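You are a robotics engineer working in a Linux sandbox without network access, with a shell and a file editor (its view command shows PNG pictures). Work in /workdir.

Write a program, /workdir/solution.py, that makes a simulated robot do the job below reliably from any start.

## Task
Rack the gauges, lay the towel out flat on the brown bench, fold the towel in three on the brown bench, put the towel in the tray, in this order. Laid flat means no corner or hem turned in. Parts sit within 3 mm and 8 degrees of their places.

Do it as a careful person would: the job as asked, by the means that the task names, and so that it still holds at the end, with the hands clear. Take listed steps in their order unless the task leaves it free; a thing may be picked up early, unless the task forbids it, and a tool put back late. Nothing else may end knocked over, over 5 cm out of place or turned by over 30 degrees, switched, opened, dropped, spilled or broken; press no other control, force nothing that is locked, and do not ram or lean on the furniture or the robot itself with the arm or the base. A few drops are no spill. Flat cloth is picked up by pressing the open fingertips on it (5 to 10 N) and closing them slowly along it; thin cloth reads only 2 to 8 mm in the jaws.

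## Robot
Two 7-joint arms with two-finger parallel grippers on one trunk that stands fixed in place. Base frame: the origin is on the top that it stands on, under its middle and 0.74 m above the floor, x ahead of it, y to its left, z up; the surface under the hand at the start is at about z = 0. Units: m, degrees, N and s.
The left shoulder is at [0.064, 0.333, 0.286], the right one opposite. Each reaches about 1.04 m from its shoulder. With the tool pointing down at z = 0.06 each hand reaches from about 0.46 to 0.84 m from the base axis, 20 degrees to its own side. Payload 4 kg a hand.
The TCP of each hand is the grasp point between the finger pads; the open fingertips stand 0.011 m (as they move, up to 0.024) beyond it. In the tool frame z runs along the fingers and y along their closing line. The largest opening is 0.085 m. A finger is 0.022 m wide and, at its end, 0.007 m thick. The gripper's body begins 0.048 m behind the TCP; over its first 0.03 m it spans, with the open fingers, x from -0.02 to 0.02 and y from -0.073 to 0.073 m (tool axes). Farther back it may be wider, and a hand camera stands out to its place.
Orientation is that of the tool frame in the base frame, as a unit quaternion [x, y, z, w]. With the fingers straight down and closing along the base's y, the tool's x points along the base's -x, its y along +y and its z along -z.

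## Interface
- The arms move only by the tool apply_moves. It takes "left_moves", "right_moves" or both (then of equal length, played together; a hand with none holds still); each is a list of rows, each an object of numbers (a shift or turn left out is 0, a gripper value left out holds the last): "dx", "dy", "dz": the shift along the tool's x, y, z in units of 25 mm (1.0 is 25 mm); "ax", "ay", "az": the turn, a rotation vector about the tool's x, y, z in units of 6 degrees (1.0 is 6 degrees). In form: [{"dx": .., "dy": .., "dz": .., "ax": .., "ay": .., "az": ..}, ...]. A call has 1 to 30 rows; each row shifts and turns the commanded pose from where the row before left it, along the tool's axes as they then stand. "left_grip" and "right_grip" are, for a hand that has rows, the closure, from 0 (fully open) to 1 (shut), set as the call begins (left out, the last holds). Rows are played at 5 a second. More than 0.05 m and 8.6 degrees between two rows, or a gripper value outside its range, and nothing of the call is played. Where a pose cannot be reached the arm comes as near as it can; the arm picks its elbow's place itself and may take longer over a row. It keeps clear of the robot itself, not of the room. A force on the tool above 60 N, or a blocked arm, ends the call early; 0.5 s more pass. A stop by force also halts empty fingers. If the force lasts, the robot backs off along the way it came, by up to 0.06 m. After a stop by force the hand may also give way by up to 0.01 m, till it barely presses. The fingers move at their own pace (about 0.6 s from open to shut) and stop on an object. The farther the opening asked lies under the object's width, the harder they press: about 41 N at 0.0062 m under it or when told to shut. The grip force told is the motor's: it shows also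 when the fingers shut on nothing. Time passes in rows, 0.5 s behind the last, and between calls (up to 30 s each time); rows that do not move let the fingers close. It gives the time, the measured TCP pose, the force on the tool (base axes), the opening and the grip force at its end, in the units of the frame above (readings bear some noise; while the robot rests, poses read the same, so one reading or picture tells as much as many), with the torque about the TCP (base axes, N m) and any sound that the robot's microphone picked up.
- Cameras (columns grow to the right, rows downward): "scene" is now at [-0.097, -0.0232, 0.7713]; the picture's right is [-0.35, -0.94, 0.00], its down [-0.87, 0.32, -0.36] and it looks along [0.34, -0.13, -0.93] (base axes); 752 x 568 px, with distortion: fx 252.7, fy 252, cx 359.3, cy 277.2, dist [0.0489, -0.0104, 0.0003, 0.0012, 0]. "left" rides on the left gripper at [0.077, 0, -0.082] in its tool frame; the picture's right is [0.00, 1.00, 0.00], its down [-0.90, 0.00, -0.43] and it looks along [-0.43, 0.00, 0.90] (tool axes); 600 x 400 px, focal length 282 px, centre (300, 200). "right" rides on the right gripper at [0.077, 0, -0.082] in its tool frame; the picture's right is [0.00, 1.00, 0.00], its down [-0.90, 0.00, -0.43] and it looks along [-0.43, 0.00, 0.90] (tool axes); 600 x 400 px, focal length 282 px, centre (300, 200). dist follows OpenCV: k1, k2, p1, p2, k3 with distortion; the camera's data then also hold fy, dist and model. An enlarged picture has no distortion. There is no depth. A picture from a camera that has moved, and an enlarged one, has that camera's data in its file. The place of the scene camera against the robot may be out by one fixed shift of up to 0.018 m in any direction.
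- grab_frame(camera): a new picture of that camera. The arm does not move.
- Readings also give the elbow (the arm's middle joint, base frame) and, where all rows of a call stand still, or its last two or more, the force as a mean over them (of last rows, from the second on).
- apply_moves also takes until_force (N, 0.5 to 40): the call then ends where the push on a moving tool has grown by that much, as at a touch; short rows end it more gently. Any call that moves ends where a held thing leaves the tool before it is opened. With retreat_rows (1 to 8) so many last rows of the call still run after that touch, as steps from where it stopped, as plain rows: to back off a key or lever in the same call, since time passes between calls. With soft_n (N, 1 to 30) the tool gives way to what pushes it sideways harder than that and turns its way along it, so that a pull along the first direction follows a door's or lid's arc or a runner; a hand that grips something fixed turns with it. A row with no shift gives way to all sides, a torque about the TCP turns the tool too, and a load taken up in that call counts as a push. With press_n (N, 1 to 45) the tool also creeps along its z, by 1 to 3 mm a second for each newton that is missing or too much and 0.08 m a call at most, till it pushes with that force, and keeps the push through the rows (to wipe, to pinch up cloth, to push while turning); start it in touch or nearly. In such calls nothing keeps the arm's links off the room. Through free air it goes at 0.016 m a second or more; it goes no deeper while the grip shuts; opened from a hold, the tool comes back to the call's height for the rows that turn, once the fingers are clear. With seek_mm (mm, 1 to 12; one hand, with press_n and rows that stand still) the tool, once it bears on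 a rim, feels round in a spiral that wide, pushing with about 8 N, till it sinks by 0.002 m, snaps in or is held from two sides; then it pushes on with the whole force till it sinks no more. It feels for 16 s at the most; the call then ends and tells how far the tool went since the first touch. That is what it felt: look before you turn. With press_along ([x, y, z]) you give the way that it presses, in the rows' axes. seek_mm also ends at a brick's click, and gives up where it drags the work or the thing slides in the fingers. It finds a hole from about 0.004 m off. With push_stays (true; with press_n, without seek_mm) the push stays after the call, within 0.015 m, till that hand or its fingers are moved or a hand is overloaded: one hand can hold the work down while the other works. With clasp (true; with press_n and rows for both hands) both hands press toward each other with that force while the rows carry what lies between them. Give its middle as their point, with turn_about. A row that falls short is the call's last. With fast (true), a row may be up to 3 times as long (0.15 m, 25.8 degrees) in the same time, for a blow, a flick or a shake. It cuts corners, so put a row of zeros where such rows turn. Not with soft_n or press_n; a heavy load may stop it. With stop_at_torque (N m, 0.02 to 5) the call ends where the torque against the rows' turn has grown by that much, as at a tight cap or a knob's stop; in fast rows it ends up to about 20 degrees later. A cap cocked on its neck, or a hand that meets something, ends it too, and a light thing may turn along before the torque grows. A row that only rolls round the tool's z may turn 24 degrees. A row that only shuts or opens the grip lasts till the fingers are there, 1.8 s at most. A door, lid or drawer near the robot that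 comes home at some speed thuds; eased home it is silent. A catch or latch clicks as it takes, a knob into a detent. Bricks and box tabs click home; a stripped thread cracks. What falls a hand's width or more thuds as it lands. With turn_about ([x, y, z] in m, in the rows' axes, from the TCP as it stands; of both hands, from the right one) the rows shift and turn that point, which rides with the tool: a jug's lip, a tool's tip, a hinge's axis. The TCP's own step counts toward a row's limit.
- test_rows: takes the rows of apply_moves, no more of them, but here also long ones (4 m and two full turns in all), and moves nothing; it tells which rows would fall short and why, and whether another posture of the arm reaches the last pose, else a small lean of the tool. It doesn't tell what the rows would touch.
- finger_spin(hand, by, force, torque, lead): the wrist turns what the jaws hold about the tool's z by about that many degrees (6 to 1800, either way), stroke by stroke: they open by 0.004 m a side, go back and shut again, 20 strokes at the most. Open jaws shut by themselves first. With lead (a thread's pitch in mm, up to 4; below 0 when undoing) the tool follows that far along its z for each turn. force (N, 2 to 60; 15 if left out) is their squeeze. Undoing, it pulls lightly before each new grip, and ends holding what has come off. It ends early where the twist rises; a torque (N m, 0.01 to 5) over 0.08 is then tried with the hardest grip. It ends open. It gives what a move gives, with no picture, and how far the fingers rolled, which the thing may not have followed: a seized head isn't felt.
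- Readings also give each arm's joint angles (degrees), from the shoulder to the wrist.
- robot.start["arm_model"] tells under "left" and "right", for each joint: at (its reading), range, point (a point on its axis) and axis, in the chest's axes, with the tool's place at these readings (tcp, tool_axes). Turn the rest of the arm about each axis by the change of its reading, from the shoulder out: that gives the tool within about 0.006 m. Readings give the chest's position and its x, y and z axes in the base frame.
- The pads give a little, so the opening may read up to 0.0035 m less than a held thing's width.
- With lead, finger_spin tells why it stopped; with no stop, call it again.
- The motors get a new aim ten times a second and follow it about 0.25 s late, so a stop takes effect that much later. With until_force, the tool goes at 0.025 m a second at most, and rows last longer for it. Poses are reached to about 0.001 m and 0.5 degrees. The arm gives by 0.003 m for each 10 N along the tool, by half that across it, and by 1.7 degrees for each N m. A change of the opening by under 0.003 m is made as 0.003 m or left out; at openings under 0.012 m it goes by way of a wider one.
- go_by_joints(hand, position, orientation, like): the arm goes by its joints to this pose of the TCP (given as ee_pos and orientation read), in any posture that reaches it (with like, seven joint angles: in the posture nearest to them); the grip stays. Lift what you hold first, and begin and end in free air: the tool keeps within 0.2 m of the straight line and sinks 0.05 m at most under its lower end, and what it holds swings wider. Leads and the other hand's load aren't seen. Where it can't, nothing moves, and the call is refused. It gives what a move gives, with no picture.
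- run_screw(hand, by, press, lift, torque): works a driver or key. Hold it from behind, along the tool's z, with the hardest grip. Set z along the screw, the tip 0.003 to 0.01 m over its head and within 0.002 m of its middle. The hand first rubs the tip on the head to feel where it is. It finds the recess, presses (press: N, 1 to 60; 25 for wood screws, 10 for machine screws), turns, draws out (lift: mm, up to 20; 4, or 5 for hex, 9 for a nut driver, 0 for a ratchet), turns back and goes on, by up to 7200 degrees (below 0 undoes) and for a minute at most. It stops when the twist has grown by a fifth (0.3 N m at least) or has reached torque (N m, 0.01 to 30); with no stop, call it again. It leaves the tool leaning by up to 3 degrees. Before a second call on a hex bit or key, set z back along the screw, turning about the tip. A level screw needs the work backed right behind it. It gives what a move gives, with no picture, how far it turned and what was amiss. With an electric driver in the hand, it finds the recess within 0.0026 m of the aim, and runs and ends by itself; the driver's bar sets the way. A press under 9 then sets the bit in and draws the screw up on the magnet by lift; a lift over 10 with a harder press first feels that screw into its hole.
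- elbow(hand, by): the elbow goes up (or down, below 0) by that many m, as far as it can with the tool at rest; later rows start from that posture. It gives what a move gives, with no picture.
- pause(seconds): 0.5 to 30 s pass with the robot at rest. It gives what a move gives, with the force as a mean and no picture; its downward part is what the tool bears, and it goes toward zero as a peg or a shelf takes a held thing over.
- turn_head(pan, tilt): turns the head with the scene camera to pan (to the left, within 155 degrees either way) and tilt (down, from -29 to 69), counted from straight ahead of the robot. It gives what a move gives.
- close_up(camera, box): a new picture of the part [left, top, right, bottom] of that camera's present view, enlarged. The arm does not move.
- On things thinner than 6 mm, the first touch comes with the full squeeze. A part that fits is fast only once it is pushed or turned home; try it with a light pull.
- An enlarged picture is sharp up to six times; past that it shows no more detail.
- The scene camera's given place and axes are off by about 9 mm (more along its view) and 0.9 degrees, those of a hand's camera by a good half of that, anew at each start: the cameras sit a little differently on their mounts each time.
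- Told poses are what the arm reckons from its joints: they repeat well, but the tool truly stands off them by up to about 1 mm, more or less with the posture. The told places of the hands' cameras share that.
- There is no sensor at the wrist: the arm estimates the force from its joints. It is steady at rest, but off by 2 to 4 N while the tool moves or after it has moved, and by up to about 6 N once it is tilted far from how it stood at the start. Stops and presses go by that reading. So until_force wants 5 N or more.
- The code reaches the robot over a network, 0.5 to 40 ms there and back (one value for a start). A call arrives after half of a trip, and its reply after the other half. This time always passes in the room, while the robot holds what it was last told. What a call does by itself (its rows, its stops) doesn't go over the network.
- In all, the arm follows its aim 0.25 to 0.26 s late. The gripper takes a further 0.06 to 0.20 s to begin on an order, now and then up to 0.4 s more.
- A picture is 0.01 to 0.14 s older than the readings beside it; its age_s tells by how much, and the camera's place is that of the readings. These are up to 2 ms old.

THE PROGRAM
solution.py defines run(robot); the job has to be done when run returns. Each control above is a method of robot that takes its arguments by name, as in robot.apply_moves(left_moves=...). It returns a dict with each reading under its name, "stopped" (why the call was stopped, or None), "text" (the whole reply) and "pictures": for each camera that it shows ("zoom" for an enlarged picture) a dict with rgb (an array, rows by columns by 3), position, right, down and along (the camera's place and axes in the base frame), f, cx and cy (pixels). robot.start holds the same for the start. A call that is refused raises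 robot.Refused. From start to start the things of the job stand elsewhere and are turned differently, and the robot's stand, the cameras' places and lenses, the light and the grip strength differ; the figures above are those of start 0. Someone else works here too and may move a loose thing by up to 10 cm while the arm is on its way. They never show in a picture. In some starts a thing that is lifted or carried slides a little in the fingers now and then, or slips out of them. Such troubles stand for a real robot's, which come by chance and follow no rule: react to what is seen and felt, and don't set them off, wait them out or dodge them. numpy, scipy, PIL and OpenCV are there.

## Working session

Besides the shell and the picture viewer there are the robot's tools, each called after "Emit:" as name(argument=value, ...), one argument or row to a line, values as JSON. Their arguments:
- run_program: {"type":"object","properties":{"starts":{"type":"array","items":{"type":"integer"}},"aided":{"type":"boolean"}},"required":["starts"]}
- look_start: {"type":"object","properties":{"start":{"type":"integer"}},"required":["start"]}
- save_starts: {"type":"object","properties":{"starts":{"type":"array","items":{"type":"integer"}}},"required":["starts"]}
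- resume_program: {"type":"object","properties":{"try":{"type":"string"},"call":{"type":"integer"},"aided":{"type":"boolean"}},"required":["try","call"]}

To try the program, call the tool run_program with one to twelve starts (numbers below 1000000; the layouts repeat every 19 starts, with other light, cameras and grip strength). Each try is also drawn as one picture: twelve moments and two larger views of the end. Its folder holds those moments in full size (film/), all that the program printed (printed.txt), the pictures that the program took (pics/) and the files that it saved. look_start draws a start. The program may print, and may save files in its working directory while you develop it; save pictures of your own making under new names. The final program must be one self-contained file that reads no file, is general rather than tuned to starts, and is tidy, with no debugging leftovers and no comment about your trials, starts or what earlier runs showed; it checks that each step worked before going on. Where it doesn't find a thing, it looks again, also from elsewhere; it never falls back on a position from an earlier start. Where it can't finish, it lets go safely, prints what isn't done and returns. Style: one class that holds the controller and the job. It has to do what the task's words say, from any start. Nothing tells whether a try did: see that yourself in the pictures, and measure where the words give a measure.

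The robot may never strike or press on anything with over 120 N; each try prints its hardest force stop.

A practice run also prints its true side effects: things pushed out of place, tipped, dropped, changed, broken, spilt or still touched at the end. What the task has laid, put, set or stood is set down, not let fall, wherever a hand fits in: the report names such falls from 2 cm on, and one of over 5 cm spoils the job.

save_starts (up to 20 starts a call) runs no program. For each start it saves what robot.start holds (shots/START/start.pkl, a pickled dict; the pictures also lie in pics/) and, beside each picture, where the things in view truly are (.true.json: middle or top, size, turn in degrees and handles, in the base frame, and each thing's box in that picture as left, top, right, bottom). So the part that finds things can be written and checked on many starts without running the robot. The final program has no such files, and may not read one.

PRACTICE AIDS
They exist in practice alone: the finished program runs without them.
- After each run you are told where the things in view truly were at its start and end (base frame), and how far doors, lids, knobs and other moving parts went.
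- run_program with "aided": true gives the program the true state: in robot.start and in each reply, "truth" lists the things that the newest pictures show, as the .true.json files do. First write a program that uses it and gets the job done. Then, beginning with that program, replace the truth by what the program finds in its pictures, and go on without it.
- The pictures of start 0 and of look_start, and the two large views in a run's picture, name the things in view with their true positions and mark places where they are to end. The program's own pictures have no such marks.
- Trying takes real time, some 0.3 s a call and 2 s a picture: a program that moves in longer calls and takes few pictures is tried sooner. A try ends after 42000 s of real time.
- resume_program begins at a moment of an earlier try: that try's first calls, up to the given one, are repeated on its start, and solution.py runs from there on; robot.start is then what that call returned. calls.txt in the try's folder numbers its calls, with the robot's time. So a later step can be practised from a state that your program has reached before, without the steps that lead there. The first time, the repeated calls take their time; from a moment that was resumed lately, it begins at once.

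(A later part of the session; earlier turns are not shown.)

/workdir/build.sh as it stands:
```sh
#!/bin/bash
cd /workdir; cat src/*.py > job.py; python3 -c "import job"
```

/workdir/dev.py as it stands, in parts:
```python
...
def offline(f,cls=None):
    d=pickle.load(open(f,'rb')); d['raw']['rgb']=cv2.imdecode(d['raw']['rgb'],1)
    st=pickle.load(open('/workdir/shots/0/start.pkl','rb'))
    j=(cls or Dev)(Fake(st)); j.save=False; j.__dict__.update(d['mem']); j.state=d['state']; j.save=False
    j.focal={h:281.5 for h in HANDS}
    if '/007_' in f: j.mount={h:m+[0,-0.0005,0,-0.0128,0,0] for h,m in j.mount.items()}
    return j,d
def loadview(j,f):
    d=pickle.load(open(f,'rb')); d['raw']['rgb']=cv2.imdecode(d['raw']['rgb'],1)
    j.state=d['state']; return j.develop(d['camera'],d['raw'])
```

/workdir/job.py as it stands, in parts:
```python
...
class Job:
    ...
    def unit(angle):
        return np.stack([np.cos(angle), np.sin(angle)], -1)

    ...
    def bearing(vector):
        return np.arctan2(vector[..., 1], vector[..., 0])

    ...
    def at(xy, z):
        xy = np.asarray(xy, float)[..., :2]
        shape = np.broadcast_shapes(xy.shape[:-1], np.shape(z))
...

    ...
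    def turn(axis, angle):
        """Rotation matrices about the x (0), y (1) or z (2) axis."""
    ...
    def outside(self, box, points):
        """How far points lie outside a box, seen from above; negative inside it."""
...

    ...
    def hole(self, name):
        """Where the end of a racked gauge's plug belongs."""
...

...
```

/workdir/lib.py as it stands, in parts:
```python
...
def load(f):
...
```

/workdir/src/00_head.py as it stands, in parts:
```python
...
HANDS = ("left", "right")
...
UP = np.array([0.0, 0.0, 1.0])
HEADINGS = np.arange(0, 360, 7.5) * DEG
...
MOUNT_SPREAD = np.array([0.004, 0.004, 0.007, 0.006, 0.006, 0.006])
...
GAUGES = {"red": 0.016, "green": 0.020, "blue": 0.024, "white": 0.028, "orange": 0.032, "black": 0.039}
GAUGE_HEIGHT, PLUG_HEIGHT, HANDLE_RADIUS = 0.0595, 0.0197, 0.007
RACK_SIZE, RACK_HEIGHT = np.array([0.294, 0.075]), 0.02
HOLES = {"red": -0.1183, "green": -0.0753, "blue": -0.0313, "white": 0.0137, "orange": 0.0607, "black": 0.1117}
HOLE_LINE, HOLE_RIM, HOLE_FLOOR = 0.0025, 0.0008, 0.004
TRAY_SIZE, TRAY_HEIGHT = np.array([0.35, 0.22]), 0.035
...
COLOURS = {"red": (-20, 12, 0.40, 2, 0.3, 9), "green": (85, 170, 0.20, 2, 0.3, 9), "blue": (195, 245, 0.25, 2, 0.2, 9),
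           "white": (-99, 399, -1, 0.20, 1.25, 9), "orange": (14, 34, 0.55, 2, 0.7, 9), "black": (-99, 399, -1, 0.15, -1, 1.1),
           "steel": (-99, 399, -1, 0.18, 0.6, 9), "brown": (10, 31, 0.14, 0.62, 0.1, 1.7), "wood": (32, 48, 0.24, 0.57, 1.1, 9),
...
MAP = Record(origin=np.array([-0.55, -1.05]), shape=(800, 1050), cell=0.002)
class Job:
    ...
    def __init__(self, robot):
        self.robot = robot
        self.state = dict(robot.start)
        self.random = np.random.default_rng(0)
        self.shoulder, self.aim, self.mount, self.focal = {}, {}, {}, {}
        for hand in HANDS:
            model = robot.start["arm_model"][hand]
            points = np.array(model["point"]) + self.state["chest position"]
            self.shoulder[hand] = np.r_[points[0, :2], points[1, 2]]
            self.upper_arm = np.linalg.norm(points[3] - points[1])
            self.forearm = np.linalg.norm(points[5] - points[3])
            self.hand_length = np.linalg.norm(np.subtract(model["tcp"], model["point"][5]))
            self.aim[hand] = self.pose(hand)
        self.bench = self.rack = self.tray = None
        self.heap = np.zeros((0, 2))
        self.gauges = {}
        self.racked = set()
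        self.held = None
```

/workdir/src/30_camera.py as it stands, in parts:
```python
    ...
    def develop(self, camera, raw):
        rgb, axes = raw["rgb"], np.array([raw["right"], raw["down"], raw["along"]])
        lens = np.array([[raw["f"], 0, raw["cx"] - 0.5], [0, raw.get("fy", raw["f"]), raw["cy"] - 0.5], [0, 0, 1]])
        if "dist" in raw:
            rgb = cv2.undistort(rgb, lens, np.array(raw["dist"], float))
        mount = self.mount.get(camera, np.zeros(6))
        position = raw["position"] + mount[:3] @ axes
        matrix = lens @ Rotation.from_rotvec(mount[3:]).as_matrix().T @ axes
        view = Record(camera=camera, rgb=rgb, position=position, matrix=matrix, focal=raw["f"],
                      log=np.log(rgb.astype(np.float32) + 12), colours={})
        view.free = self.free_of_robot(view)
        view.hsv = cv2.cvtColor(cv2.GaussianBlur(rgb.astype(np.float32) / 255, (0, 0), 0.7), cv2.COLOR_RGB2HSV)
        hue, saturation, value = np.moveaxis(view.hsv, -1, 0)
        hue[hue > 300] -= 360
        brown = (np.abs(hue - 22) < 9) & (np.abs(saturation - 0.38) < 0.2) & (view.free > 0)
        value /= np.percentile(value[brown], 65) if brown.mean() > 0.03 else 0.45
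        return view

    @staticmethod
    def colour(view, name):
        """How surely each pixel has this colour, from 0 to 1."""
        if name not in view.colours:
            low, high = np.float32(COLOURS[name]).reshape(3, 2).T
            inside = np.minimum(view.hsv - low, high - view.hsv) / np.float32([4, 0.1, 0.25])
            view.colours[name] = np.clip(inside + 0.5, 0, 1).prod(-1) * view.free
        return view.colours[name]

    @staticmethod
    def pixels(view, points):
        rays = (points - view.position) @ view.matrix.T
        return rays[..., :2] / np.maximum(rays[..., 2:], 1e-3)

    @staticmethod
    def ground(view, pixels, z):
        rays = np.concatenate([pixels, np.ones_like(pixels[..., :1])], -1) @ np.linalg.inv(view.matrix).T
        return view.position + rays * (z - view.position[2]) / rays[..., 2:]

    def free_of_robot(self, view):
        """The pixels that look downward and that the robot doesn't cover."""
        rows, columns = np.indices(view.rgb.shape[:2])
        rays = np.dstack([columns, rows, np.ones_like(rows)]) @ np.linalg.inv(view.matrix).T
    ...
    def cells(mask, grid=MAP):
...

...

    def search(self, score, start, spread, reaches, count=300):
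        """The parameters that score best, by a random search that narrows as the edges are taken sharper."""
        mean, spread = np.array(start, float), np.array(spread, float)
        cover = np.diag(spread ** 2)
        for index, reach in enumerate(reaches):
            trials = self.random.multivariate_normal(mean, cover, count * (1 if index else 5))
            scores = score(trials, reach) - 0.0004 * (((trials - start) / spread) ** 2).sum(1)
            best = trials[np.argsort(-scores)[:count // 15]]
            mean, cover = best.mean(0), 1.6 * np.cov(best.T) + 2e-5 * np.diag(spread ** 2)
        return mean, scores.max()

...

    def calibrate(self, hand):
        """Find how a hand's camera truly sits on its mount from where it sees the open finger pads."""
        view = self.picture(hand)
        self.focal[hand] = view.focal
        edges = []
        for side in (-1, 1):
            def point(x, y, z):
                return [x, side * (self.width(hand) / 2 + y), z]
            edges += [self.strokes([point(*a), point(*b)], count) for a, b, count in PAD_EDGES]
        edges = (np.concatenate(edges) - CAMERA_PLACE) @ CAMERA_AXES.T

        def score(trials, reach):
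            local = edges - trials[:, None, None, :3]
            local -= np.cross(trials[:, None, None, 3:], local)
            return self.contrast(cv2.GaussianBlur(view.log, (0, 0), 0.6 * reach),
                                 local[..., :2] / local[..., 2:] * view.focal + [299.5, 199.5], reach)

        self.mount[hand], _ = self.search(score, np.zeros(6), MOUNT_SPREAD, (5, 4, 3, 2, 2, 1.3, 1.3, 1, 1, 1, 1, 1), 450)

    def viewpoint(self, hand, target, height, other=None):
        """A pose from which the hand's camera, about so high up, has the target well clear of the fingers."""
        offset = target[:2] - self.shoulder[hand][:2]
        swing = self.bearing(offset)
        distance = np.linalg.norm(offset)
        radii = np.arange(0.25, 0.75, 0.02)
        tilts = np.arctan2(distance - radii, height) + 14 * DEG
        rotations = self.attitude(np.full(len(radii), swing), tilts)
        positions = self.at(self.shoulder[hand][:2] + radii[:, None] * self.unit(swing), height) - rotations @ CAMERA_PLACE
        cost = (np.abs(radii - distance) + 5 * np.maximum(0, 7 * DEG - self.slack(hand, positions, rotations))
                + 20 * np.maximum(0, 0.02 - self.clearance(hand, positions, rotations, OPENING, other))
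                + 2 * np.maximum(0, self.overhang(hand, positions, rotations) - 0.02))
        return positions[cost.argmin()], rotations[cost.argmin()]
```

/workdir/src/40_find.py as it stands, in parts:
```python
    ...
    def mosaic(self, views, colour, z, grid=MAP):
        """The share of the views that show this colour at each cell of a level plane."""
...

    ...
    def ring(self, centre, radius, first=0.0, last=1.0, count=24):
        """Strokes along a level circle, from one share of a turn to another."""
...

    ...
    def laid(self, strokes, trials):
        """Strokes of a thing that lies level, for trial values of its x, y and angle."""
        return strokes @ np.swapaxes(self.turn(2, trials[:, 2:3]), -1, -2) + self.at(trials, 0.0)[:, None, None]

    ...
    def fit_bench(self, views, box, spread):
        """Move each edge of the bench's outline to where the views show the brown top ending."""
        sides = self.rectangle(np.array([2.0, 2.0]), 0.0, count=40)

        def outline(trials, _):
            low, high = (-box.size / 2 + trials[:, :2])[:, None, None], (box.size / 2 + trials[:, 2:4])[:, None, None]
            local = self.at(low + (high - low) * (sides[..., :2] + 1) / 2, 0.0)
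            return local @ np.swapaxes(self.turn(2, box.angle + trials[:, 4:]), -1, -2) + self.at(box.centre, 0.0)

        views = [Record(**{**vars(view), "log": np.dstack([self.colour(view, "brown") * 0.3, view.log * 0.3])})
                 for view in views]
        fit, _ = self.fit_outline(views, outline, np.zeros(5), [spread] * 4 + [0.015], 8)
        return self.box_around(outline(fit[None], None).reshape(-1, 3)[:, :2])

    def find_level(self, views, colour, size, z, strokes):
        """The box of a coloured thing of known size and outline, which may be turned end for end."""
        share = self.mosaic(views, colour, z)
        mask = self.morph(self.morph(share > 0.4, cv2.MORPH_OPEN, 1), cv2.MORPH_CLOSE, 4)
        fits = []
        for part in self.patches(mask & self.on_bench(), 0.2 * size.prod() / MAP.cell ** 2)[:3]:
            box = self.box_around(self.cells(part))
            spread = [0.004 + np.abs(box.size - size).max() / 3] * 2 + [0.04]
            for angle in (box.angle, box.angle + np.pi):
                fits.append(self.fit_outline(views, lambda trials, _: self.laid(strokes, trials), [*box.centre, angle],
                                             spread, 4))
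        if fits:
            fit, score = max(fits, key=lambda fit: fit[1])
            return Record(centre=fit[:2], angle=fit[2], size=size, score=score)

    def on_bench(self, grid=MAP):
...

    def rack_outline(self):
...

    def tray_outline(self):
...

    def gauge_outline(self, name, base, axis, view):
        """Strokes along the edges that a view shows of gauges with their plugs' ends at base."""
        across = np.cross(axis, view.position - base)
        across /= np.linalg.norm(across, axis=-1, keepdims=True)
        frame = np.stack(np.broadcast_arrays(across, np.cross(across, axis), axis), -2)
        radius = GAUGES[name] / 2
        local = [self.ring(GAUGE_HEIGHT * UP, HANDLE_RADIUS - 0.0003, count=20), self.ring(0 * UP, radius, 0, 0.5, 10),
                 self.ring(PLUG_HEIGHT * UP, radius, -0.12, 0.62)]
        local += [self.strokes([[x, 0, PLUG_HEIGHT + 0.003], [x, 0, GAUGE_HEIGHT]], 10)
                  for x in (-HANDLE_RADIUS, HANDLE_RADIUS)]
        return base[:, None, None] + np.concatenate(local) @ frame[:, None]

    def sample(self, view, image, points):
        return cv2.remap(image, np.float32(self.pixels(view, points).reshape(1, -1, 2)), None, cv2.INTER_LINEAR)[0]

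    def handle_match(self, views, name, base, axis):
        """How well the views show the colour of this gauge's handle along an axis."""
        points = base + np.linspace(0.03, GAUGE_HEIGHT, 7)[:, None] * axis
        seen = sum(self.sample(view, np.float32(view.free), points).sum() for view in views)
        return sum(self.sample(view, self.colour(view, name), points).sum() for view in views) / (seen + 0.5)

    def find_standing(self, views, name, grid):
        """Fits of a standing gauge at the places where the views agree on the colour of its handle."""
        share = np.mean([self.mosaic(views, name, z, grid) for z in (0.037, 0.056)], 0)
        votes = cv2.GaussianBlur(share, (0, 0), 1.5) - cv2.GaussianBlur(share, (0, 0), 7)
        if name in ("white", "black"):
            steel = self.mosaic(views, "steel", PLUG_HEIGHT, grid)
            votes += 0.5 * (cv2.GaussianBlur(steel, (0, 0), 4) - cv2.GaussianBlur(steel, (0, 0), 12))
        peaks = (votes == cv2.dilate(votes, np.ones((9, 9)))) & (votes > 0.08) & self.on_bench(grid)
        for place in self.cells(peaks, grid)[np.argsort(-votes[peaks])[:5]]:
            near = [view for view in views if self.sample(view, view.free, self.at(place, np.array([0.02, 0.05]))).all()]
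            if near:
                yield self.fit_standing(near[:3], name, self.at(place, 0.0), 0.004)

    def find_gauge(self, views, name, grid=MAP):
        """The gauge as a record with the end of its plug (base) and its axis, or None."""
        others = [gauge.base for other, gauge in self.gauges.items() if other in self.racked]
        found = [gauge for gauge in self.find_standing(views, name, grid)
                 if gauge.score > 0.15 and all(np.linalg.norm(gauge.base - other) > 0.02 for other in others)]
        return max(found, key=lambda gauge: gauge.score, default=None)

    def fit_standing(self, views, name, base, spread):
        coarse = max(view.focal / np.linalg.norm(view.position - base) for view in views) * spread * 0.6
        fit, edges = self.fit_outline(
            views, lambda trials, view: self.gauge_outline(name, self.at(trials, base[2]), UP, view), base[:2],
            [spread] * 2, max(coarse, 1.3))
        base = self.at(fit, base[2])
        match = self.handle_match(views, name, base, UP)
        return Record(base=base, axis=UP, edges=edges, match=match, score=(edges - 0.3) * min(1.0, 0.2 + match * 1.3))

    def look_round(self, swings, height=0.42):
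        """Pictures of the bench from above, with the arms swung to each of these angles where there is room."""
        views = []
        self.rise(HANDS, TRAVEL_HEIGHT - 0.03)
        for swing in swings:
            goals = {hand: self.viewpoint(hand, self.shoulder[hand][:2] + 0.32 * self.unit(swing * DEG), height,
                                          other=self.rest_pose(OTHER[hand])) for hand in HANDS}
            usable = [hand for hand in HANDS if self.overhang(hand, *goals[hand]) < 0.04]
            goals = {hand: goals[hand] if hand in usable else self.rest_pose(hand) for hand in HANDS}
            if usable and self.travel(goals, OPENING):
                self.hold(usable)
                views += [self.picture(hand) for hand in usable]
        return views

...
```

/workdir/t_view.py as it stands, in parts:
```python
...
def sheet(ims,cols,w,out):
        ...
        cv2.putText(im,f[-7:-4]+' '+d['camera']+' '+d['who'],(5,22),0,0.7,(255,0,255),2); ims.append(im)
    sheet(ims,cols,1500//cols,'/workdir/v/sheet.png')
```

```bash
cd /workdir && f(){ grep -v "elbow off\|gripped\|ready\|hole\|held\|down" runs/008_start$1/log.txt | sed -e 's/namespace//g; s/np.float..//g; s/array//g; s/stopped in row 1 (.* hand): the force on the tool changed.*/TOUCH/; s/axis=([^)]*), //; s/\(\.[0-9][0-9][0-9]\)[0-9]*/\1/g' | cut -c1-200; }; f 16; echo; f 3
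```

```text
[28s w121 c17 v8] survey (centre=([ 0.304, -0.277]), size=([1.391, 0.742]), angle=1.568) (centre=([0.214, 0.085]), angle=(4.710), size=([0.294, 0.075]), score=(0.788)) (centre=([ 0.166, -0.572]), angl
[28s w122 c17 v8] take orange right 0.6 [84.584 46.802 87.114 14.473  51.228 59.985] -12.0
[51s w196 c21 v10] seen (base=([0.043, 0.185, 0.    ]), edges=(0.791), match=(0.933), score=(0.491))
[66s w264 c33 v12] take blue right 0.1 [83.632 42.935 94.440  0.     42.623 68.632] 0.0
[68s w275 c37 v14] seen (base=([0.112, 0.167, 0.    ]), edges=(0.835), match=(0.933), score=(0.535))
[81s w343 c49 v16] take red right 0.2 [ 78.600  38.604 104.705   0.      36.690 116.100] 0.0
[83s w356 c53 v18] seen (base=([0.147, 0.112, 0.    ]), edges=(0.642), match=(0.933), score=(0.342))
[96s w420 c65 v20] take green right 0.2 [ 76.169  35.555  112.096   0.      32.348 158.669] 0.0
[98s w432 c69 v22] seen (base=([0.157, 0.070, 0.    ]), edges=(0.753), match=(0.933), score=(0.453))
[112s w486 c81 v24] take white left 0.3 [-79.140  35.146 113.101   0.      31.752 -79.140] 0.0
[119s w522 c86 v26] seen (base=([ 0.135, -0.069,  0.    ]), edges=(0.690), match=(0.476), score=(0.320))
[132s w581 c99 v29] take white left 0.1 [-79.235  35.049 113.339   0.      31.610 -86.735] 0.0
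[137s w601 c102 v30] seen None
[137s w601 c102 v30] take black left 0.1 [-74.234  43.070  94.124   0.      42.805  -74.234] 0.0
[140s w619 c106 v32] seen (base=([ 0.189, -0.157,  0.    ]), edges=(0.731), match=(0.918), score=(0.431))
[166s w756 c129 v39] take white right 0.1 [ 68.498  37.055 108.437   0.      34.506 -29.001] 0.0
[176s w792 c132 v40] seen None
[188s w851 c143 v45] take white right 0.1 [ 68.526   37.043  108.467   0.      34.489 -21.474 ] 0.0
[198s w887 c146 v46] seen None
[210s w957 c157 v51] take white right 0.1 [ 68.500  37.055  108.438   0.      34.506 -28.999] 0.0
[220s w1006 c160 v52] seen None
[232s w1083 c171 v57] take white right 0.1 [ 68.402  37.049 108.452   0.      34.498 -29.097] 0.0
[242s w1118 c174 v58] seen None
[253s w1172 c185 v63] take white right 0.1 [ 68.402  37.006 108.555   0.      34.437 -29.097] 0.0
[260s w1197 c188 v64] seen None
[272s w1250 c199 v69] take white right 0.1 [ 68.495  37.022 108.517   0.      34.460 -29.004] 0.0
[278s w1277 c202 v70] seen None
[290s w1346 c213 v75] take white right 0.1 [ 68.527  37.030 108.498   0.      34.471 -21.472] 0.0
[297s w1378 c216 v76] seen None
[309s w1447 c227 v81] take white right 0.1 [ 68.409  37.067 108.409    0.      34.523 -29.090] 0.0
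[317s w1483 c230 v82] seen None
[329s w1543 c241 v87] take white right 0.1 [ 68.496  37.059 108.428   0.      34.512 -29.003] 0.0
[336s w1567 c244 v88] seen None
[346s w1614 c255 v93] take white right 0.1 [ 68.455   37.042 108.468   0.      34.489  -29.045 ] 0.0
[355s w1646 c258 v94] seen None
[366s w1696 c269 v99] take white right 0.1 [ 68.523  37.045 108.462   0.      34.492 -21.476] 0.0
[374s w1720 c272 v100] seen None
[386s w1769 c283 v105] take white right 0.1 [ 68.511  37.048  108.455   0.      34.496 -21.488] 0.0
[395s w1811 c286 v106] seen None
[407s w1878 c297 v111] take white right 0.1 [ 68.461  37.017 108.528   0.      34.453 -29.038] 0.0
[415s w1913 c300 v112] seen None
[427s w1988 c311 v117] take white right 0.1 [ 68.427  37.027 108.504   0.      34.467 -29.072] 0.0
[434s w2027 c314 v118] seen None
[446s w2102 c325 v123] take white right 0.1 [ 68.435  37.031 108.495   0.      34.473 -29.064] 0.0
[454s w2143 c328 v124] seen None
[465s w2215 c339 v129] take white right 0.1 [ 68.476  37.011 108.544   0.      34.444 -29.023] 0.0
[472s w2254 c342 v130] seen None
[484s w2326 c353 v135] take white right 0.1 [ 68.408  37.048 108.455   0.      34.496 -29.091] 0.0
[491s w2369 c356 v136] seen None
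[503s w2445 c367 v141] take white right 0.1 [ 68.408  37.008 108.552   0.      34.439 -29.091] 0.0
[511s w2489 c370 v142] seen None
[524s w2560 c381 v147] take white right 0.1 [ 68.493  37.016 108.531   0.      34.451 -29.006] 0.0
[532s w2605 c384 v148] seen None
[544s w2666 c395 v153] take white right 0.1 [ 68.483   37.034  108.489   0.      34.476 -29.017 ] 0.0
[551s w2690 c398 v154] seen None
[561s w2734 c409 v159] take white right 0.1 [ 68.425   37.035  108.487   0.      34.477 -29.075 ] 0.0
[570s w2767 c412 v160] seen None
[582s w2826 c423 v165] take white right 0.1 [ 68.404  37.034 108.489   0.      34.476 -29.095] 0.0
[591s w2855 c426 v166] seen None
[602s w2899 c437 v171] take white right 0.1 [ 68.461  37.012 108.540   0.      34.446 -29.038] 0.0
[609s w2918 c440 v172] seen None
[612s w2932 c442 v173] done

[28s w100 c17 v8] survey (centre=([0.145, 0.181]), size=([1.396, 0.745]), angle=1.571) (centre=([ 0.236, -0.183]), angle=(1.571), size=([0.294, 0.075]), score=(0.706)) (centre=([0.164 , 0.568]), angle
[28s w100 c17 v8] take black right 0.4 [ -6.374  30.308 125.454    0.      24.237  -6.374] 0.0
[50s w155 c22 v10] seen (base=([ 0.399, -0.369,  0.    ]), edges=(0.723), match=(0.904), score=(0.423))
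[66s w210 c34 v12] take orange left 0.2 [-53.721   48.283  82.032   0.      49.684 -53.721 ] 0.0
[71s w227 c39 v14] seen (base=([ 0.386, -0.117,  0.    ]), edges=(0.708), match=(0.933), score=(0.408))
[85s w280 c51 v16] take red left 0.2 [-57.968  40.954  99.146   0.      39.898 -27.968] 0.0
[87s w291 c55 v18] seen (base=([ 0.313, -0.074,  0.    ]), edges=(0.711), match=(0.933), score=(0.411))
[102s w345 c67 v20] take green left 0.3 [-46.957  38.425 105.174   0.      36.399 -46.957] 0.0
[106s w360 c71 v22] seen (base=([0.365, 0.001, 0.    ]), edges=(0.756), match=(0.933), score=(0.456))
[120s w416 c83 v24] take white left 0.3 [-46.887  31.659 121.925   0.      26.414 -46.887] 0.0
[124s w433 c87 v26] seen (base=([0.305, 0.065, 0.    ]), edges=(0.790), match=(0.933), score=(0.490))
[139s w524 c99 v28] take blue left 0.8 [-56.763  30.168 125.824   0.      24.007  -64.263] 0.0
[143s w538 c103 v30] seen None
[155s w582 c114 v35] take blue left 1.3 [ 47.077  35.883 111.337   0.      32.779 -50.422] 0.0
[166s w618 c119 v37] seen None
[178s w667 c130 v42] take blue left 1.3 [ 47.085  35.883  111.338   0.      32.778 -50.414] 0.0
[190s w709 c135 v44] seen None
[202s w760 c146 v49] take blue left 1.1 [ 47.095  35.906 111.281   0.      32.812 -72.904] 0.0
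[213s w791 c151 v51] seen None
[227s w834 c162 v56] take blue left 1.3 [ 47.121  35.890 111.320   0.      32.789 -50.378] 0.0
[238s w865 c167 v58] seen None
[249s w908 c178 v63] take blue left 1.2 [ 47.011  35.862 111.387   0.      32.749 -50.488] 0.0
[260s w957 c183 v65] seen None
[272s w1012 c194 v70] take blue left 1.3 [ 47.095  35.888 111.325   0.      32.786 -50.404] 0.0
[283s w1066 c199 v72] seen None
[294s w1118 c210 v77] take blue left 1.1 [ 47.004  35.877 111.351   0.      32.770 -57.995] 0.0
[304s w1145 c215 v79] seen None
[316s w1189 c226 v84] take blue left 1.1 [ 47.002  35.846 111.428   0.      32.725 -57.997] 0.0
[324s w1215 c231 v86] seen None
[336s w1258 c242 v91] take blue left 1.1 [-56.956  30.156 125.856   0.      23.986 -41.956] 0.0
[346s w1293 c247 v93] seen (base=([0.245, 0.045, 0.    ]), edges=(0.521), match=(0.8), score=(0.221))
[365s w1466 c257 v94] seek [-0.002  0.002  0.005] [0.3 1.2 0.7] time_s: 365.3
left_ee_pos: [0.232, -0.212, 0.062]
left_orientation: [0.828, -0.56, 0.008, -0.002]
left_contact_force: [0.3, 1.2, 0.7]
left_mean force: [-1.44, 0.55, 7.07]
left_moment: [0.03, -0.06, 0.07]
left_width: 0.013
left_grasp_force: 26.1
left_joint angles: [82.8, 49.4, 18.6, 79.4, -16.7, 5
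[376s w1520 c264 v95] seek [ 0.001 -0.000  0.010] [-1.8  0.   1.1] time_s: 376.4
left_ee_pos: [0.235, -0.216, 0.067]
left_orientation: [0.794, -0.607, 0.008, 0.011]
left_contact_force: [-1.8, 0.0, 1.1]
left_mean force: [-2.51, 1.51, 7.52]
left_moment: [-0.03, -0.09, 0.05]
left_width: 0.013
left_grasp_force: 25.6
left_joint angles: [80.1, 48.7, 15.5, 79.0, -15.3,
[400s w1611 c271 v96] seek [0.000 0.001 0.004] [-2.6 -1.5  6.6] time_s: 399.6
left_ee_pos: [0.234, -0.213, 0.061]
left_orientation: [0.737, -0.676, 0.005, 0.002]
left_contact_force: [-2.6, -1.5, 6.6]
left_mean force: [-1.91, 0.36, 9.3]
left_moment: [0.16, -0.1, 0.05]
left_width: 0.013
left_grasp_force: 26.3
left_joint angles: [78.6, 49.2, 12.0, 78.5, -11.2, 
[404s w1627 c276 v98] done
```

```bash
cd /workdir && grep -v "^left_\|^right_" runs/008_start16/log.txt | sed -n '/^\[112s/,/^\[137s/p' | cut -c1-200 | grep -v "elbow off"; grep -B3 -m1 "upper arm" runs/008_start10/log.txt | cut -c1-200;  grep -A1 -m2 "upper arm" runs/008_start10/log.txt | cut -c1-200; grep "gripped" runs/008_start3/log.txt; cat > t_pick.py <<'E'
from t_view import *
ims=[]
for a in sys.argv[2:]:
    r,ks=a.split(':')
    for k in ks.split(','):
        d=pickle.load(open(glob.glob(f'/workdir/runs/{r.replace("/","_start")}')[0]+'/v%03d.pkl'%int(k),'rb')); im=cv2.resize(cv2.imdecode(d['raw']['rgb'],1),(600,400),interpolation=cv2.INTER_AREA)
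        cv2.putText(im,r+':'+k+' '+d['camera']+' '+d['who'],(5,22),0,0.7,(255,0,255),2); ims.append(im)
c=int(sys.argv[1]); sheet(ims,c,min(600,1500//c),'/workdir/v/sheet.png')
E
python3 t_pick.py 4 008/16:26,27,28,29,30,40 008/3:30,92,93,94,98 008/0:21,29,46,31,45
```

```text
[112s w486 c81 v24] take white left 0.3 [-79.1402  35.1461 113.1018   0.      31.7521 -79.1402] 0.0
[119s w522 c86 v26] seen namespace(base=array([ 0.1357, -0.0694,  0.    ]), axis=array([0., 0., 1.]), edges=np.float64(0.6908760963933123), match=np.float32(0.47698593), score=np.float64(0.32055031454
[125s w538 c89 v26] gripped 0.0136 [ 1.1 -1.1  0.7] 19.6
[128s w554 c93 v27] hole [-0.001   0.0004] 0.55
[128s w554 c93 v27] held [0.    0.013 0.   ] [ 0.0013  0.025  -0.0697] 0.45
[130s w568 c96 v28] hole [-0.001   0.0008] 0.56
[130s w568 c96 v28] held [0.    0.013 0.   ] [ 0.0033  0.0219 -0.0057] 0.44
[132s w580 c99 v29] hole [-0.0009  0.0008] 0.56
[132s w581 c99 v29] held [0.    0.013 0.   ] [-0.0005  0.0279 -0.1263] 0.45
[132s w581 c99 v29] take white left 0.1 [-79.2352  35.0496 113.3396   0.      31.6108 -86.7352] 0.0
[137s w601 c102 v30] seen None
[169s w610 c104 v27] elbow off left 0.187 [-2.4, 31.1, -85.2, 87.6, 29.3, 92.0, -32.1]
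[170s w614 c105 v27] elbow off left 0.187 [-2.2, 31.1, -85.1, 87.5, 29.3, 92.0, -32.3]
[173s w624 c107 v28] elbow off left 0.112 [-58.2, 20.6, -64.7, 87.6, 17.0, 86.7, -18.2]
[173s w624 c107 v28] !! stopped in row 6 (left hand): the arm was blocked (upper arm on something outside); the commanded pose is now the measured one []
[173s w624 c107 v28] !! stopped in row 6 (left hand): the arm was blocked (upper arm on something outside); the commanded pose is now the measured one []
[173s w629 c107 v28] take red left 54.9 [-65.4549  52.7934  84.4372 -44.0537  53.4846 -57.6045] -34.0
--
[195s w708 c123 v34] !! stopped in row 6 (left hand): the arm was blocked (upper arm on something outside); the commanded pose is now the measured one []
[195s w716 c123 v34] take red left 54.9 [-65.4511  52.7704  84.4962 -44.0709  53.4604 -57.571 ] -34.0
[55s w168 c25 v10] gripped 0.0141 [-0.6 -0.8  1.4] 25.6
[76s w242 c42 v14] gripped 0.0141 [-1.1 -0.1  1.3] 26.1
[92s w305 c58 v18] gripped 0.0141 [-0.1 -0.1  2.2] 25.4
[111s w372 c74 v22] gripped 0.0136 [-1.1  0.2  1.4] 25.8
[130s w465 c90 v26] gripped 0.0141 [-0.3 -0.8  1.4] 26.0
[351s w1355 c250 v93] gripped 0.0136 [-1.4 -0.5  1.6] 25.8
```

View /workdir/v/sheet.png

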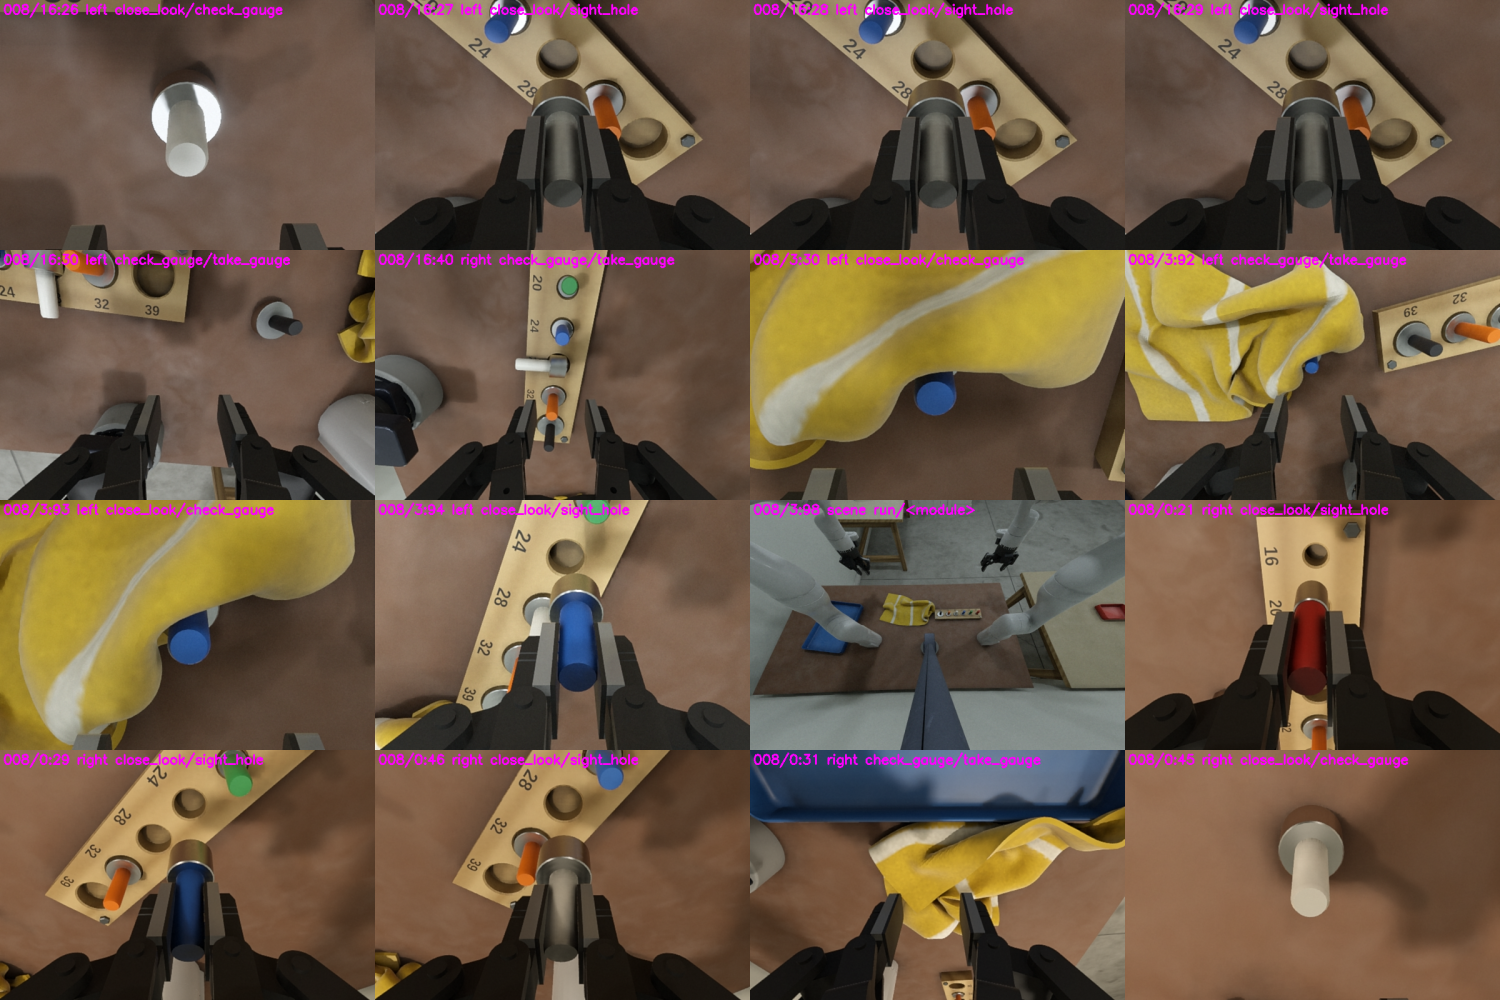

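```bash
cd /workdir && python3 - <<'E'
s=open('src/30_camera.py').read()
a=s.index('    @staticmethod\n    def contrast'); b=s.index('    def search')
s=s[:a]+'''    @staticmethod
    def contrast(view, strokes, reach, masked=True):
        """How strong an edge a view has along rows of strokes, comparing what lies reach to either side; in pixels."""
        reach = max(1.0, round(2 * reach) / 2)
        if reach not in view.blurred:
            view.blurred[reach] = cv2.GaussianBlur(view.log, (0, 0), 0.6 * reach)
        strokes = np.float32(strokes)
        middle, along = (strokes[..., 0, :] + strokes[..., 1, :]) / 2, strokes[..., 1, :] - strokes[..., 0, :]
        normal = along[..., ::-1] * np.float32([reach, -reach]) / (np.hypot(along[..., :1], along[..., 1:]) + 1e-6)
        first, second = (cv2.remap(view.blurred[reach], side, None, cv2.INTER_LINEAR, borderMode=cv2.BORDER_REPLICATE)
                         for side in (middle + normal, middle - normal))
        strength = np.sqrt(np.sqrt(np.einsum("...i,...i", first - second, first - second)) + 0.02)
        if masked:
            strength = np.where(cv2.remap(view.free, middle, None, cv2.INTER_NEAREST) > 0, strength, 0.35)
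        return strength.mean(-1)

    def edge_score(self, view, strokes, reach, masked=True):
        """The same for strokes and a reach in space."""
        distance = np.median(np.linalg.norm(strokes[::20, ::5, 0] - view.position, axis=-1))
        return self.contrast(view, self.pixels(view, strokes), reach * view.focal / distance, masked)

'''+s[b:]
a=s.index('    def search'); b=s.index('    def calibrate')
s=s[:a]+'''    def search(self, score, start, spread, coarse, count=150):
        """The parameters that score best, by a random search that narrows as the edges are taken sharper."""
        mean, spread = np.array(start, float), np.array(spread, float)
        cover = np.diag(spread ** 2)
        for index, share in enumerate(np.linspace(1, 0, 3 + len(spread)).tolist() + [0, 0]):
            trials = self.random.multivariate_normal(mean, cover, count * (1 if index else 5))
            scores = score(trials, coarse * share ** 1.5) - 0.0004 * (((trials - start) / spread) ** 2).sum(1)
            best = trials[np.argsort(-scores)[:count // 12]]
            mean, cover = best.mean(0), 1.6 * np.cov(best.T) + 2e-5 * np.diag(spread ** 2)
        return mean, scores.max()

    def fit_outline(self, views, outline, start, spread, coarse):
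        """Fit an outline, a function from trial parameters to strokes in space, to the views' edges."""
        def score(trials, reach):
            strokes = outline(trials)
            return np.mean([self.edge_score(view, strokes, reach) for view in views], 0)

        return self.search(score, start, spread, coarse, 50 * len(spread))

'''+s[b:]
a=s.index('            return self.contrast(cv2.Gauss'); b=s.index('    def viewpoint')
s=s[:a]+'''            return self.contrast(view, local[..., :2] / local[..., 2:] * view.focal + [299.5, 199.5], reach, False)

        self.mount[hand], _ = self.search(score, np.zeros(6), MOUNT_SPREAD, 5, 500)

'''+s[b:]
s=s.replace("colours={})","colours={}, blurred={})")
s=s.replace('''        rays = (points - view.position) @ view.matrix.T
''','''        rays = ((points - view.position).reshape(-1, 3) @ view.matrix.T).reshape(np.shape(points))
''')
open('src/30_camera.py','w').write(s)

s=open('src/40_find.py').read()
s=s.replace("def outline(trials, _):","def outline(trials):").replace("outline(fit[None], None)","outline(fit[None])")
s=s.replace("[spread] * 4 + [0.015], 8)","[spread] * 4 + [0.015], 0.015)")
s=s.replace('''"log": np.dstack([self.colour(view, "brown") * 0.3, view.log * 0.3])})''','''"log": 0.3 * np.dstack([self.colour(view, "brown"), view.log]), "blurred": {}})''')
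s=s.replace('''                fits.append(self.fit_outline(views, lambda trials, _: self.laid(strokes, trials), [*box.centre, angle],
                                             spread, 4))''','''                fits.append(self.fit_outline(near, lambda trials: self.laid(strokes, trials), [*box.centre, angle],
                                             spread, 0.005))''')
s=s.replace('''            spread = [0.004 + np.abs''','''            near = self.best_views(views, self.at(self.cells(part)[::50], z))
            spread = [0.004 + np.abs''')
s=s.replace('''        return strokes @ np.swapaxes(self.turn(2, trials[:, 2:3]), -1, -2) + self.at(trials, 0.0)[:, None, None]''','''        points = strokes.reshape(-1, 3) @ np.swapaxes(self.turn(2, trials[:, 2]), -1, -2) + self.at(trials, 0.0)[:, None]
        return points.reshape(-1, *strokes.shape)''')
a=s.index('    def gauge_outline'); b=s.index('    def look_round')
s=s[:a]+'''    def sample(self, view, image, points):
        pixels = np.float32(self.pixels(view, points))
        return cv2.remap(image, np.atleast_3d(pixels).reshape(len(pixels), -1, 2), None, cv2.INTER_LINEAR).reshape(pixels.shape[:-1])

    def best_views(self, views, points):
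        """Up to three of the views that show the most of these points."""
        shares = np.array([self.sample(view, view.free, points).mean() for view in views])
        return [views[index] for index in np.argsort(-shares)[:3] if shares[index] >= 0.5 * shares.max()]

    def gauge_outline(self, name, base, axis, view, held=False):
        """Strokes along the edges that a view shows of gauges with their plugs' ends at base."""
        across = np.cross(axis, view.position - base)
        across /= np.linalg.norm(across, axis=-1, keepdims=True)
        frame = np.stack(np.broadcast_arrays(across, np.cross(across, axis), axis), -2)
        radius, hidden = GAUGES[name] / 2, 0.02 if held else -0.12
        local = [self.ring(GAUGE_HEIGHT * UP, HANDLE_RADIUS - 0.0009, 0, 0.5, 8),
                 self.ring((GAUGE_HEIGHT - 0.0008) * UP, HANDLE_RADIUS, 0.5, 1, 12),
                 self.ring(PLUG_HEIGHT * UP, radius, hidden, 0.5 - hidden, 20), self.ring(0.0005 * UP, radius, 0, 0.5, 10)]
        sides = [(radius, 0.001, PLUG_HEIGHT, 3)] + [(HANDLE_RADIUS, PLUG_HEIGHT + 0.003, GAUGE_HEIGHT, 8)] * (not held)
        local += [self.strokes([[side * x, 0, low], [side * x, 0, high]], count)
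                  for x, low, high, count in sides for side in (-1, 1)]
        local = np.concatenate(local)
        return (base[:, None] + local.reshape(-1, 3) @ frame).reshape(-1, *local.shape)

    def gauge_score(self, views, name, base, axis, reach):
        """How well the views show this gauge's edges and its handle's colour, for trial poses."""
        handle = base[:, None] + np.linspace(0.032, GAUGE_HEIGHT, 6)[:, None] * axis[..., None, :]
        total = weight = 0
        for view in views:
            seen = self.sample(view, view.free, handle).mean(1)
            if seen.any():
                match = self.sample(view, self.colour(view, name), handle).mean(1) / (seen + 0.01)
                edges = self.edge_score(view, self.gauge_outline(name, base, axis, view), reach)
                total, weight = total + seen * (edges - 0.25) * np.minimum(1, 0.1 + 2 * match), weight + seen
        return total / (weight + 0.2) + np.zeros(len(base))

    def fit_gauge(self, views, name, guess, spread):
        """Refine a gauge's pose: the place of one that stands; also the height and the axis of one that doesn't."""
        def posed(trials):
            if guess.axis[2] == 1:
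                return self.at(trials, guess.base[2]), UP
            axis = self.at(np.cos(trials[:, 4:]) * self.unit(trials[:, 3]), np.sin(trials[:, 4]))
            return trials[:, :3] - 0.035 * axis, axis

        start, spreads = guess.base[:2], [spread] * 2
        if guess.axis[2] < 1:
            start = [*(guess.base + 0.035 * guess.axis), self.bearing(guess.axis), np.arcsin(guess.axis[2])]
            spreads = [spread] * 3 + [0.12, 0.12]
        views = self.best_views(views, guess.base + np.array([[0.01], [0.035], [GAUGE_HEIGHT]]) * guess.axis)
        fit, score = self.search(lambda trials, reach: self.gauge_score(views, name, *posed(trials), reach),
                                 start, spreads, 0.6 * spread, 40 * len(spreads))
        base, axis = posed(fit[None])
        return Record(base=base[0], axis=axis.reshape(3), score=score)

    def likely_cells(self, views, name, heights, grid, count):
        """The places where the views agree best on a small patch of a gauge's colour at these heights."""
        share = np.mean([self.mosaic(views, name, z, grid) for z in heights], 0)
        votes = (cv2.GaussianBlur(share, (0, 0), 1.2) - cv2.GaussianBlur(share, (0, 0), 7)) * self.on_bench(grid)
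        places = self.cells(votes > 0.03, grid)[np.argsort(-votes[votes > 0.03])]
        barred = self.mistaken + [self.hole(other) for other in self.racked if other != name]
        for place in barred:
            places = places[np.linalg.norm(places - place[:2], axis=1) > 0.015]
        if self.tray and name == "blue":
            places = places[np.abs(self.outside(self.tray, places)) > 0.012]
        return places[:count]

    def best_guesses(self, views, name, base, axis):
        """Fits from the two best of many trial poses that lie apart."""
        scores = self.gauge_score(views, name, base, axis, 0.002) if len(base) else np.zeros(0)
        for _ in range(2):
            if scores.max(initial=0) > 0.05:
                best = scores.argmax()
                yield self.fit_gauge(views, name, Record(base=base[best], axis=axis[best]), 0.003)
                scores[np.linalg.norm(base - base[best], axis=1) < 0.02] = 0

    def find_gauge(self, views, name, grid=MAP):
        """A gauge that stands or lies, as a record with the end of its plug (base) and its axis, or None."""
        base = self.at(self.likely_cells(views, name, (0.042, 0.057), grid, 3000), 0.0)
        found = list(self.best_guesses(views, name, base, np.broadcast_to(UP, base.shape)))
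        if max([0] + [gauge.score for gauge in found]) < 0.3:
            radius = GAUGES[name] / 2
            for level, pitch in product((0.0, RACK_HEIGHT - 0.005), (0.0, np.arctan2(HANDLE_RADIUS - radius, 0.04))):
                height = level + radius * np.cos(pitch) + 0.022 * np.sin(pitch)
                middle = self.at(self.likely_cells(views, name, (height,), grid, 400)[::2], height)
                axis = np.tile(self.at(np.cos(pitch) * self.unit(HEADINGS[::2]), np.sin(pitch)), (len(middle), 1))
                base = np.repeat(middle, len(HEADINGS[::2]), 0) - 0.042 * axis
                found += self.best_guesses(views, name, base, axis)
        best = max(found, key=lambda gauge: gauge.score + 0.04 * gauge.axis[2], default=None)
        return best if best and best.score > 0.14 else None

'''+s[b:]
open('src/40_find.py','w').write(s)
s=open('src/00_head.py').read()
s=s.replace("self.held = None","self.held = None\n        self.mistaken = []").replace("= 0.0595, 0.0197, 0.007","= 0.06, 0.0195, 0.007").replace("0.0008, 0.004","0.0008, 0.006")
s=s.replace('''"white": (-99, 399, -1, 0.20, 1.25, 9)''','''"white": (-99, 399, -1, 0.22, 1.1, 9)''').replace('''"black": (-99, 399, -1, 0.15, -1, 1.1)''','''"black": (-99, 399, -1, 0.2, -1, 1.0)''')
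open('src/00_head.py','w').write(s)
s=open('dev.py').read()
s=s.replace("j.focal={h:281.5 for h in HANDS}","j.focal={h:281.5 for h in HANDS}; j.__dict__.setdefault('mistaken',[])")
open('dev.py','w').write(s)
E
./build.sh; cat > t_find.py <<'E'
from dev import *
import glob,json
def truth(s):
    T={}
    for f in glob.glob(f'/workdir/runs/007_start{s}/v*.pkl'):
        for t in pickle.load(open(f,'rb'))['state']['truth']: T.setdefault(t['name'],t)
    return T
if __name__=='__main__':
  for r,s,a,b in [('008',0,4,9),('008',3,4,8),('008',10,4,5),('008',16,4,8)]+[('007',s,4,9) for s in (1,4,6,9,14,17)]:
    fs=sorted(glob.glob(f'runs/{r}_start{s}/v*.pkl')); j,d=offline(fs[b-1]); T=truth(s); t0=time.time()
    vs=[loadview(j,f) for f in fs[a-1:b]]
    j.tray=j.find_level(vs,'blue',TRAY_SIZE,TRAY_HEIGHT,j.tray_outline()); j.rack=j.find_level(vs,'wood',RACK_SIZE,RACK_HEIGHT,j.rack_outline()); t1=time.time()
    o=[]
    for n in GAUGES:
        c=np.array(T[n+' plug gauge']['centre']); j.mistaken=[]
        g=j.find_gauge(vs,n); o.append('%s %.0f %.2f%s'%(n[:3],1000*np.linalg.norm(g.base[:2]-c[:2]),g.score,'' if g.axis[2]==1 else 'L') if g else n+' NONE')
    t2=time.time()
    for k,n in enumerate(GAUGES):
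        if k<2: continue
        c=np.array(T[n+' plug gauge']['centre']); j.mistaken=[c+[x,y,0] for x in(-.02,0,.02) for y in (-.02,0,.02)]
        g=j.find_gauge(vs,n); o[k]+=' (%.2f%s)'%(g.score,'' if g.axis[2]==1 else 'L') if g else ''
    print(r,s,j.rack.centre,' | '.join(o),round(t1-t0),round(t2-t1),flush=True)
E
time python3 t_find.py
```

```text
008 0 [ 0.236  -0.5366] red 1 0.33 | gre 2 0.31 | blu 4 0.34 (0.38L) | whi 3 0.40 (0.33L) | ora 1 0.34 (0.33L) | bla 4 0.24 (0.25L) 1 6
008 3 [ 0.2372 -0.1834] red 2 0.36 | gre 2 0.42 | blu 2 0.33 (0.38L) | whi 2 0.47 (0.29L) | ora 1 0.40 | bla 1 0.39 (0.26L) 1 3
008 10 [ 0.0706 -0.1944] red 1 0.40 | gre 3 0.38 | blu 3 0.41 (0.26L) | whi 6 0.41 (0.34) | ora 3 0.44 (0.42L) | bla 3 0.46 (0.24L) 1 1
008 16 [0.2136 0.0852] red 2 0.42 | gre 2 0.43 | blu 4 0.40 (0.49L) | whi 2 0.51 (0.34) | ora 5 0.36 (0.23L) | bla 3 0.44 (0.33L) 1 3
007 1 [ 0.2383 -0.2342] red 1 0.42 | gre 1 0.43 | blu 2 0.49 (0.31L) | whi 1 0.56 (0.38L) | ora 1 0.54 | bla 1 0.48 (0.27L) 1 3
007 4 [ 0.2383 -0.2339] red 1 0.46 | gre 1 0.48 | blu 2 0.52 (0.29L) | whi 1 0.61 (0.26) | ora 0 0.42 | bla 4 0.51 (0.28L) 1 3
007 6 [ 0.2381 -0.5349] red 2 0.44 | gre 2 0.51 | blu 2 0.57 (0.35L) | whi 0 0.55 (0.28) | ora 2 0.49 (0.56L) | bla 1 0.38 (0.32L) 1 3
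007 9 [ 0.237  -0.5376] red 3 0.39 | gre 61 0.36L | blu 1 0.53 (0.32L) | whi 2 0.51 (0.31) | ora 2 0.56 (0.18L) | bla 2 0.40 (0.30L) 1 5
007 14 [ 0.2373 -0.2341] red 1 0.44 | gre 1 0.51 | blu 0 0.57 (0.27L) | whi 7 0.33 (0.36L) | ora 0 0.37 | bla 1 0.66 (0.27L) 1 3
007 17 [ 0.2389 -0.1846] red 1 0.41 | gre 1 0.45 | blu 0 0.54 (0.37L) | whi 1 0.48 (0.40L) | ora 1 0.37 | bla 1 0.54 (0.28L) 1 3
real	2m30.496s
user	4m23.909s
sys	0m7.924s
```

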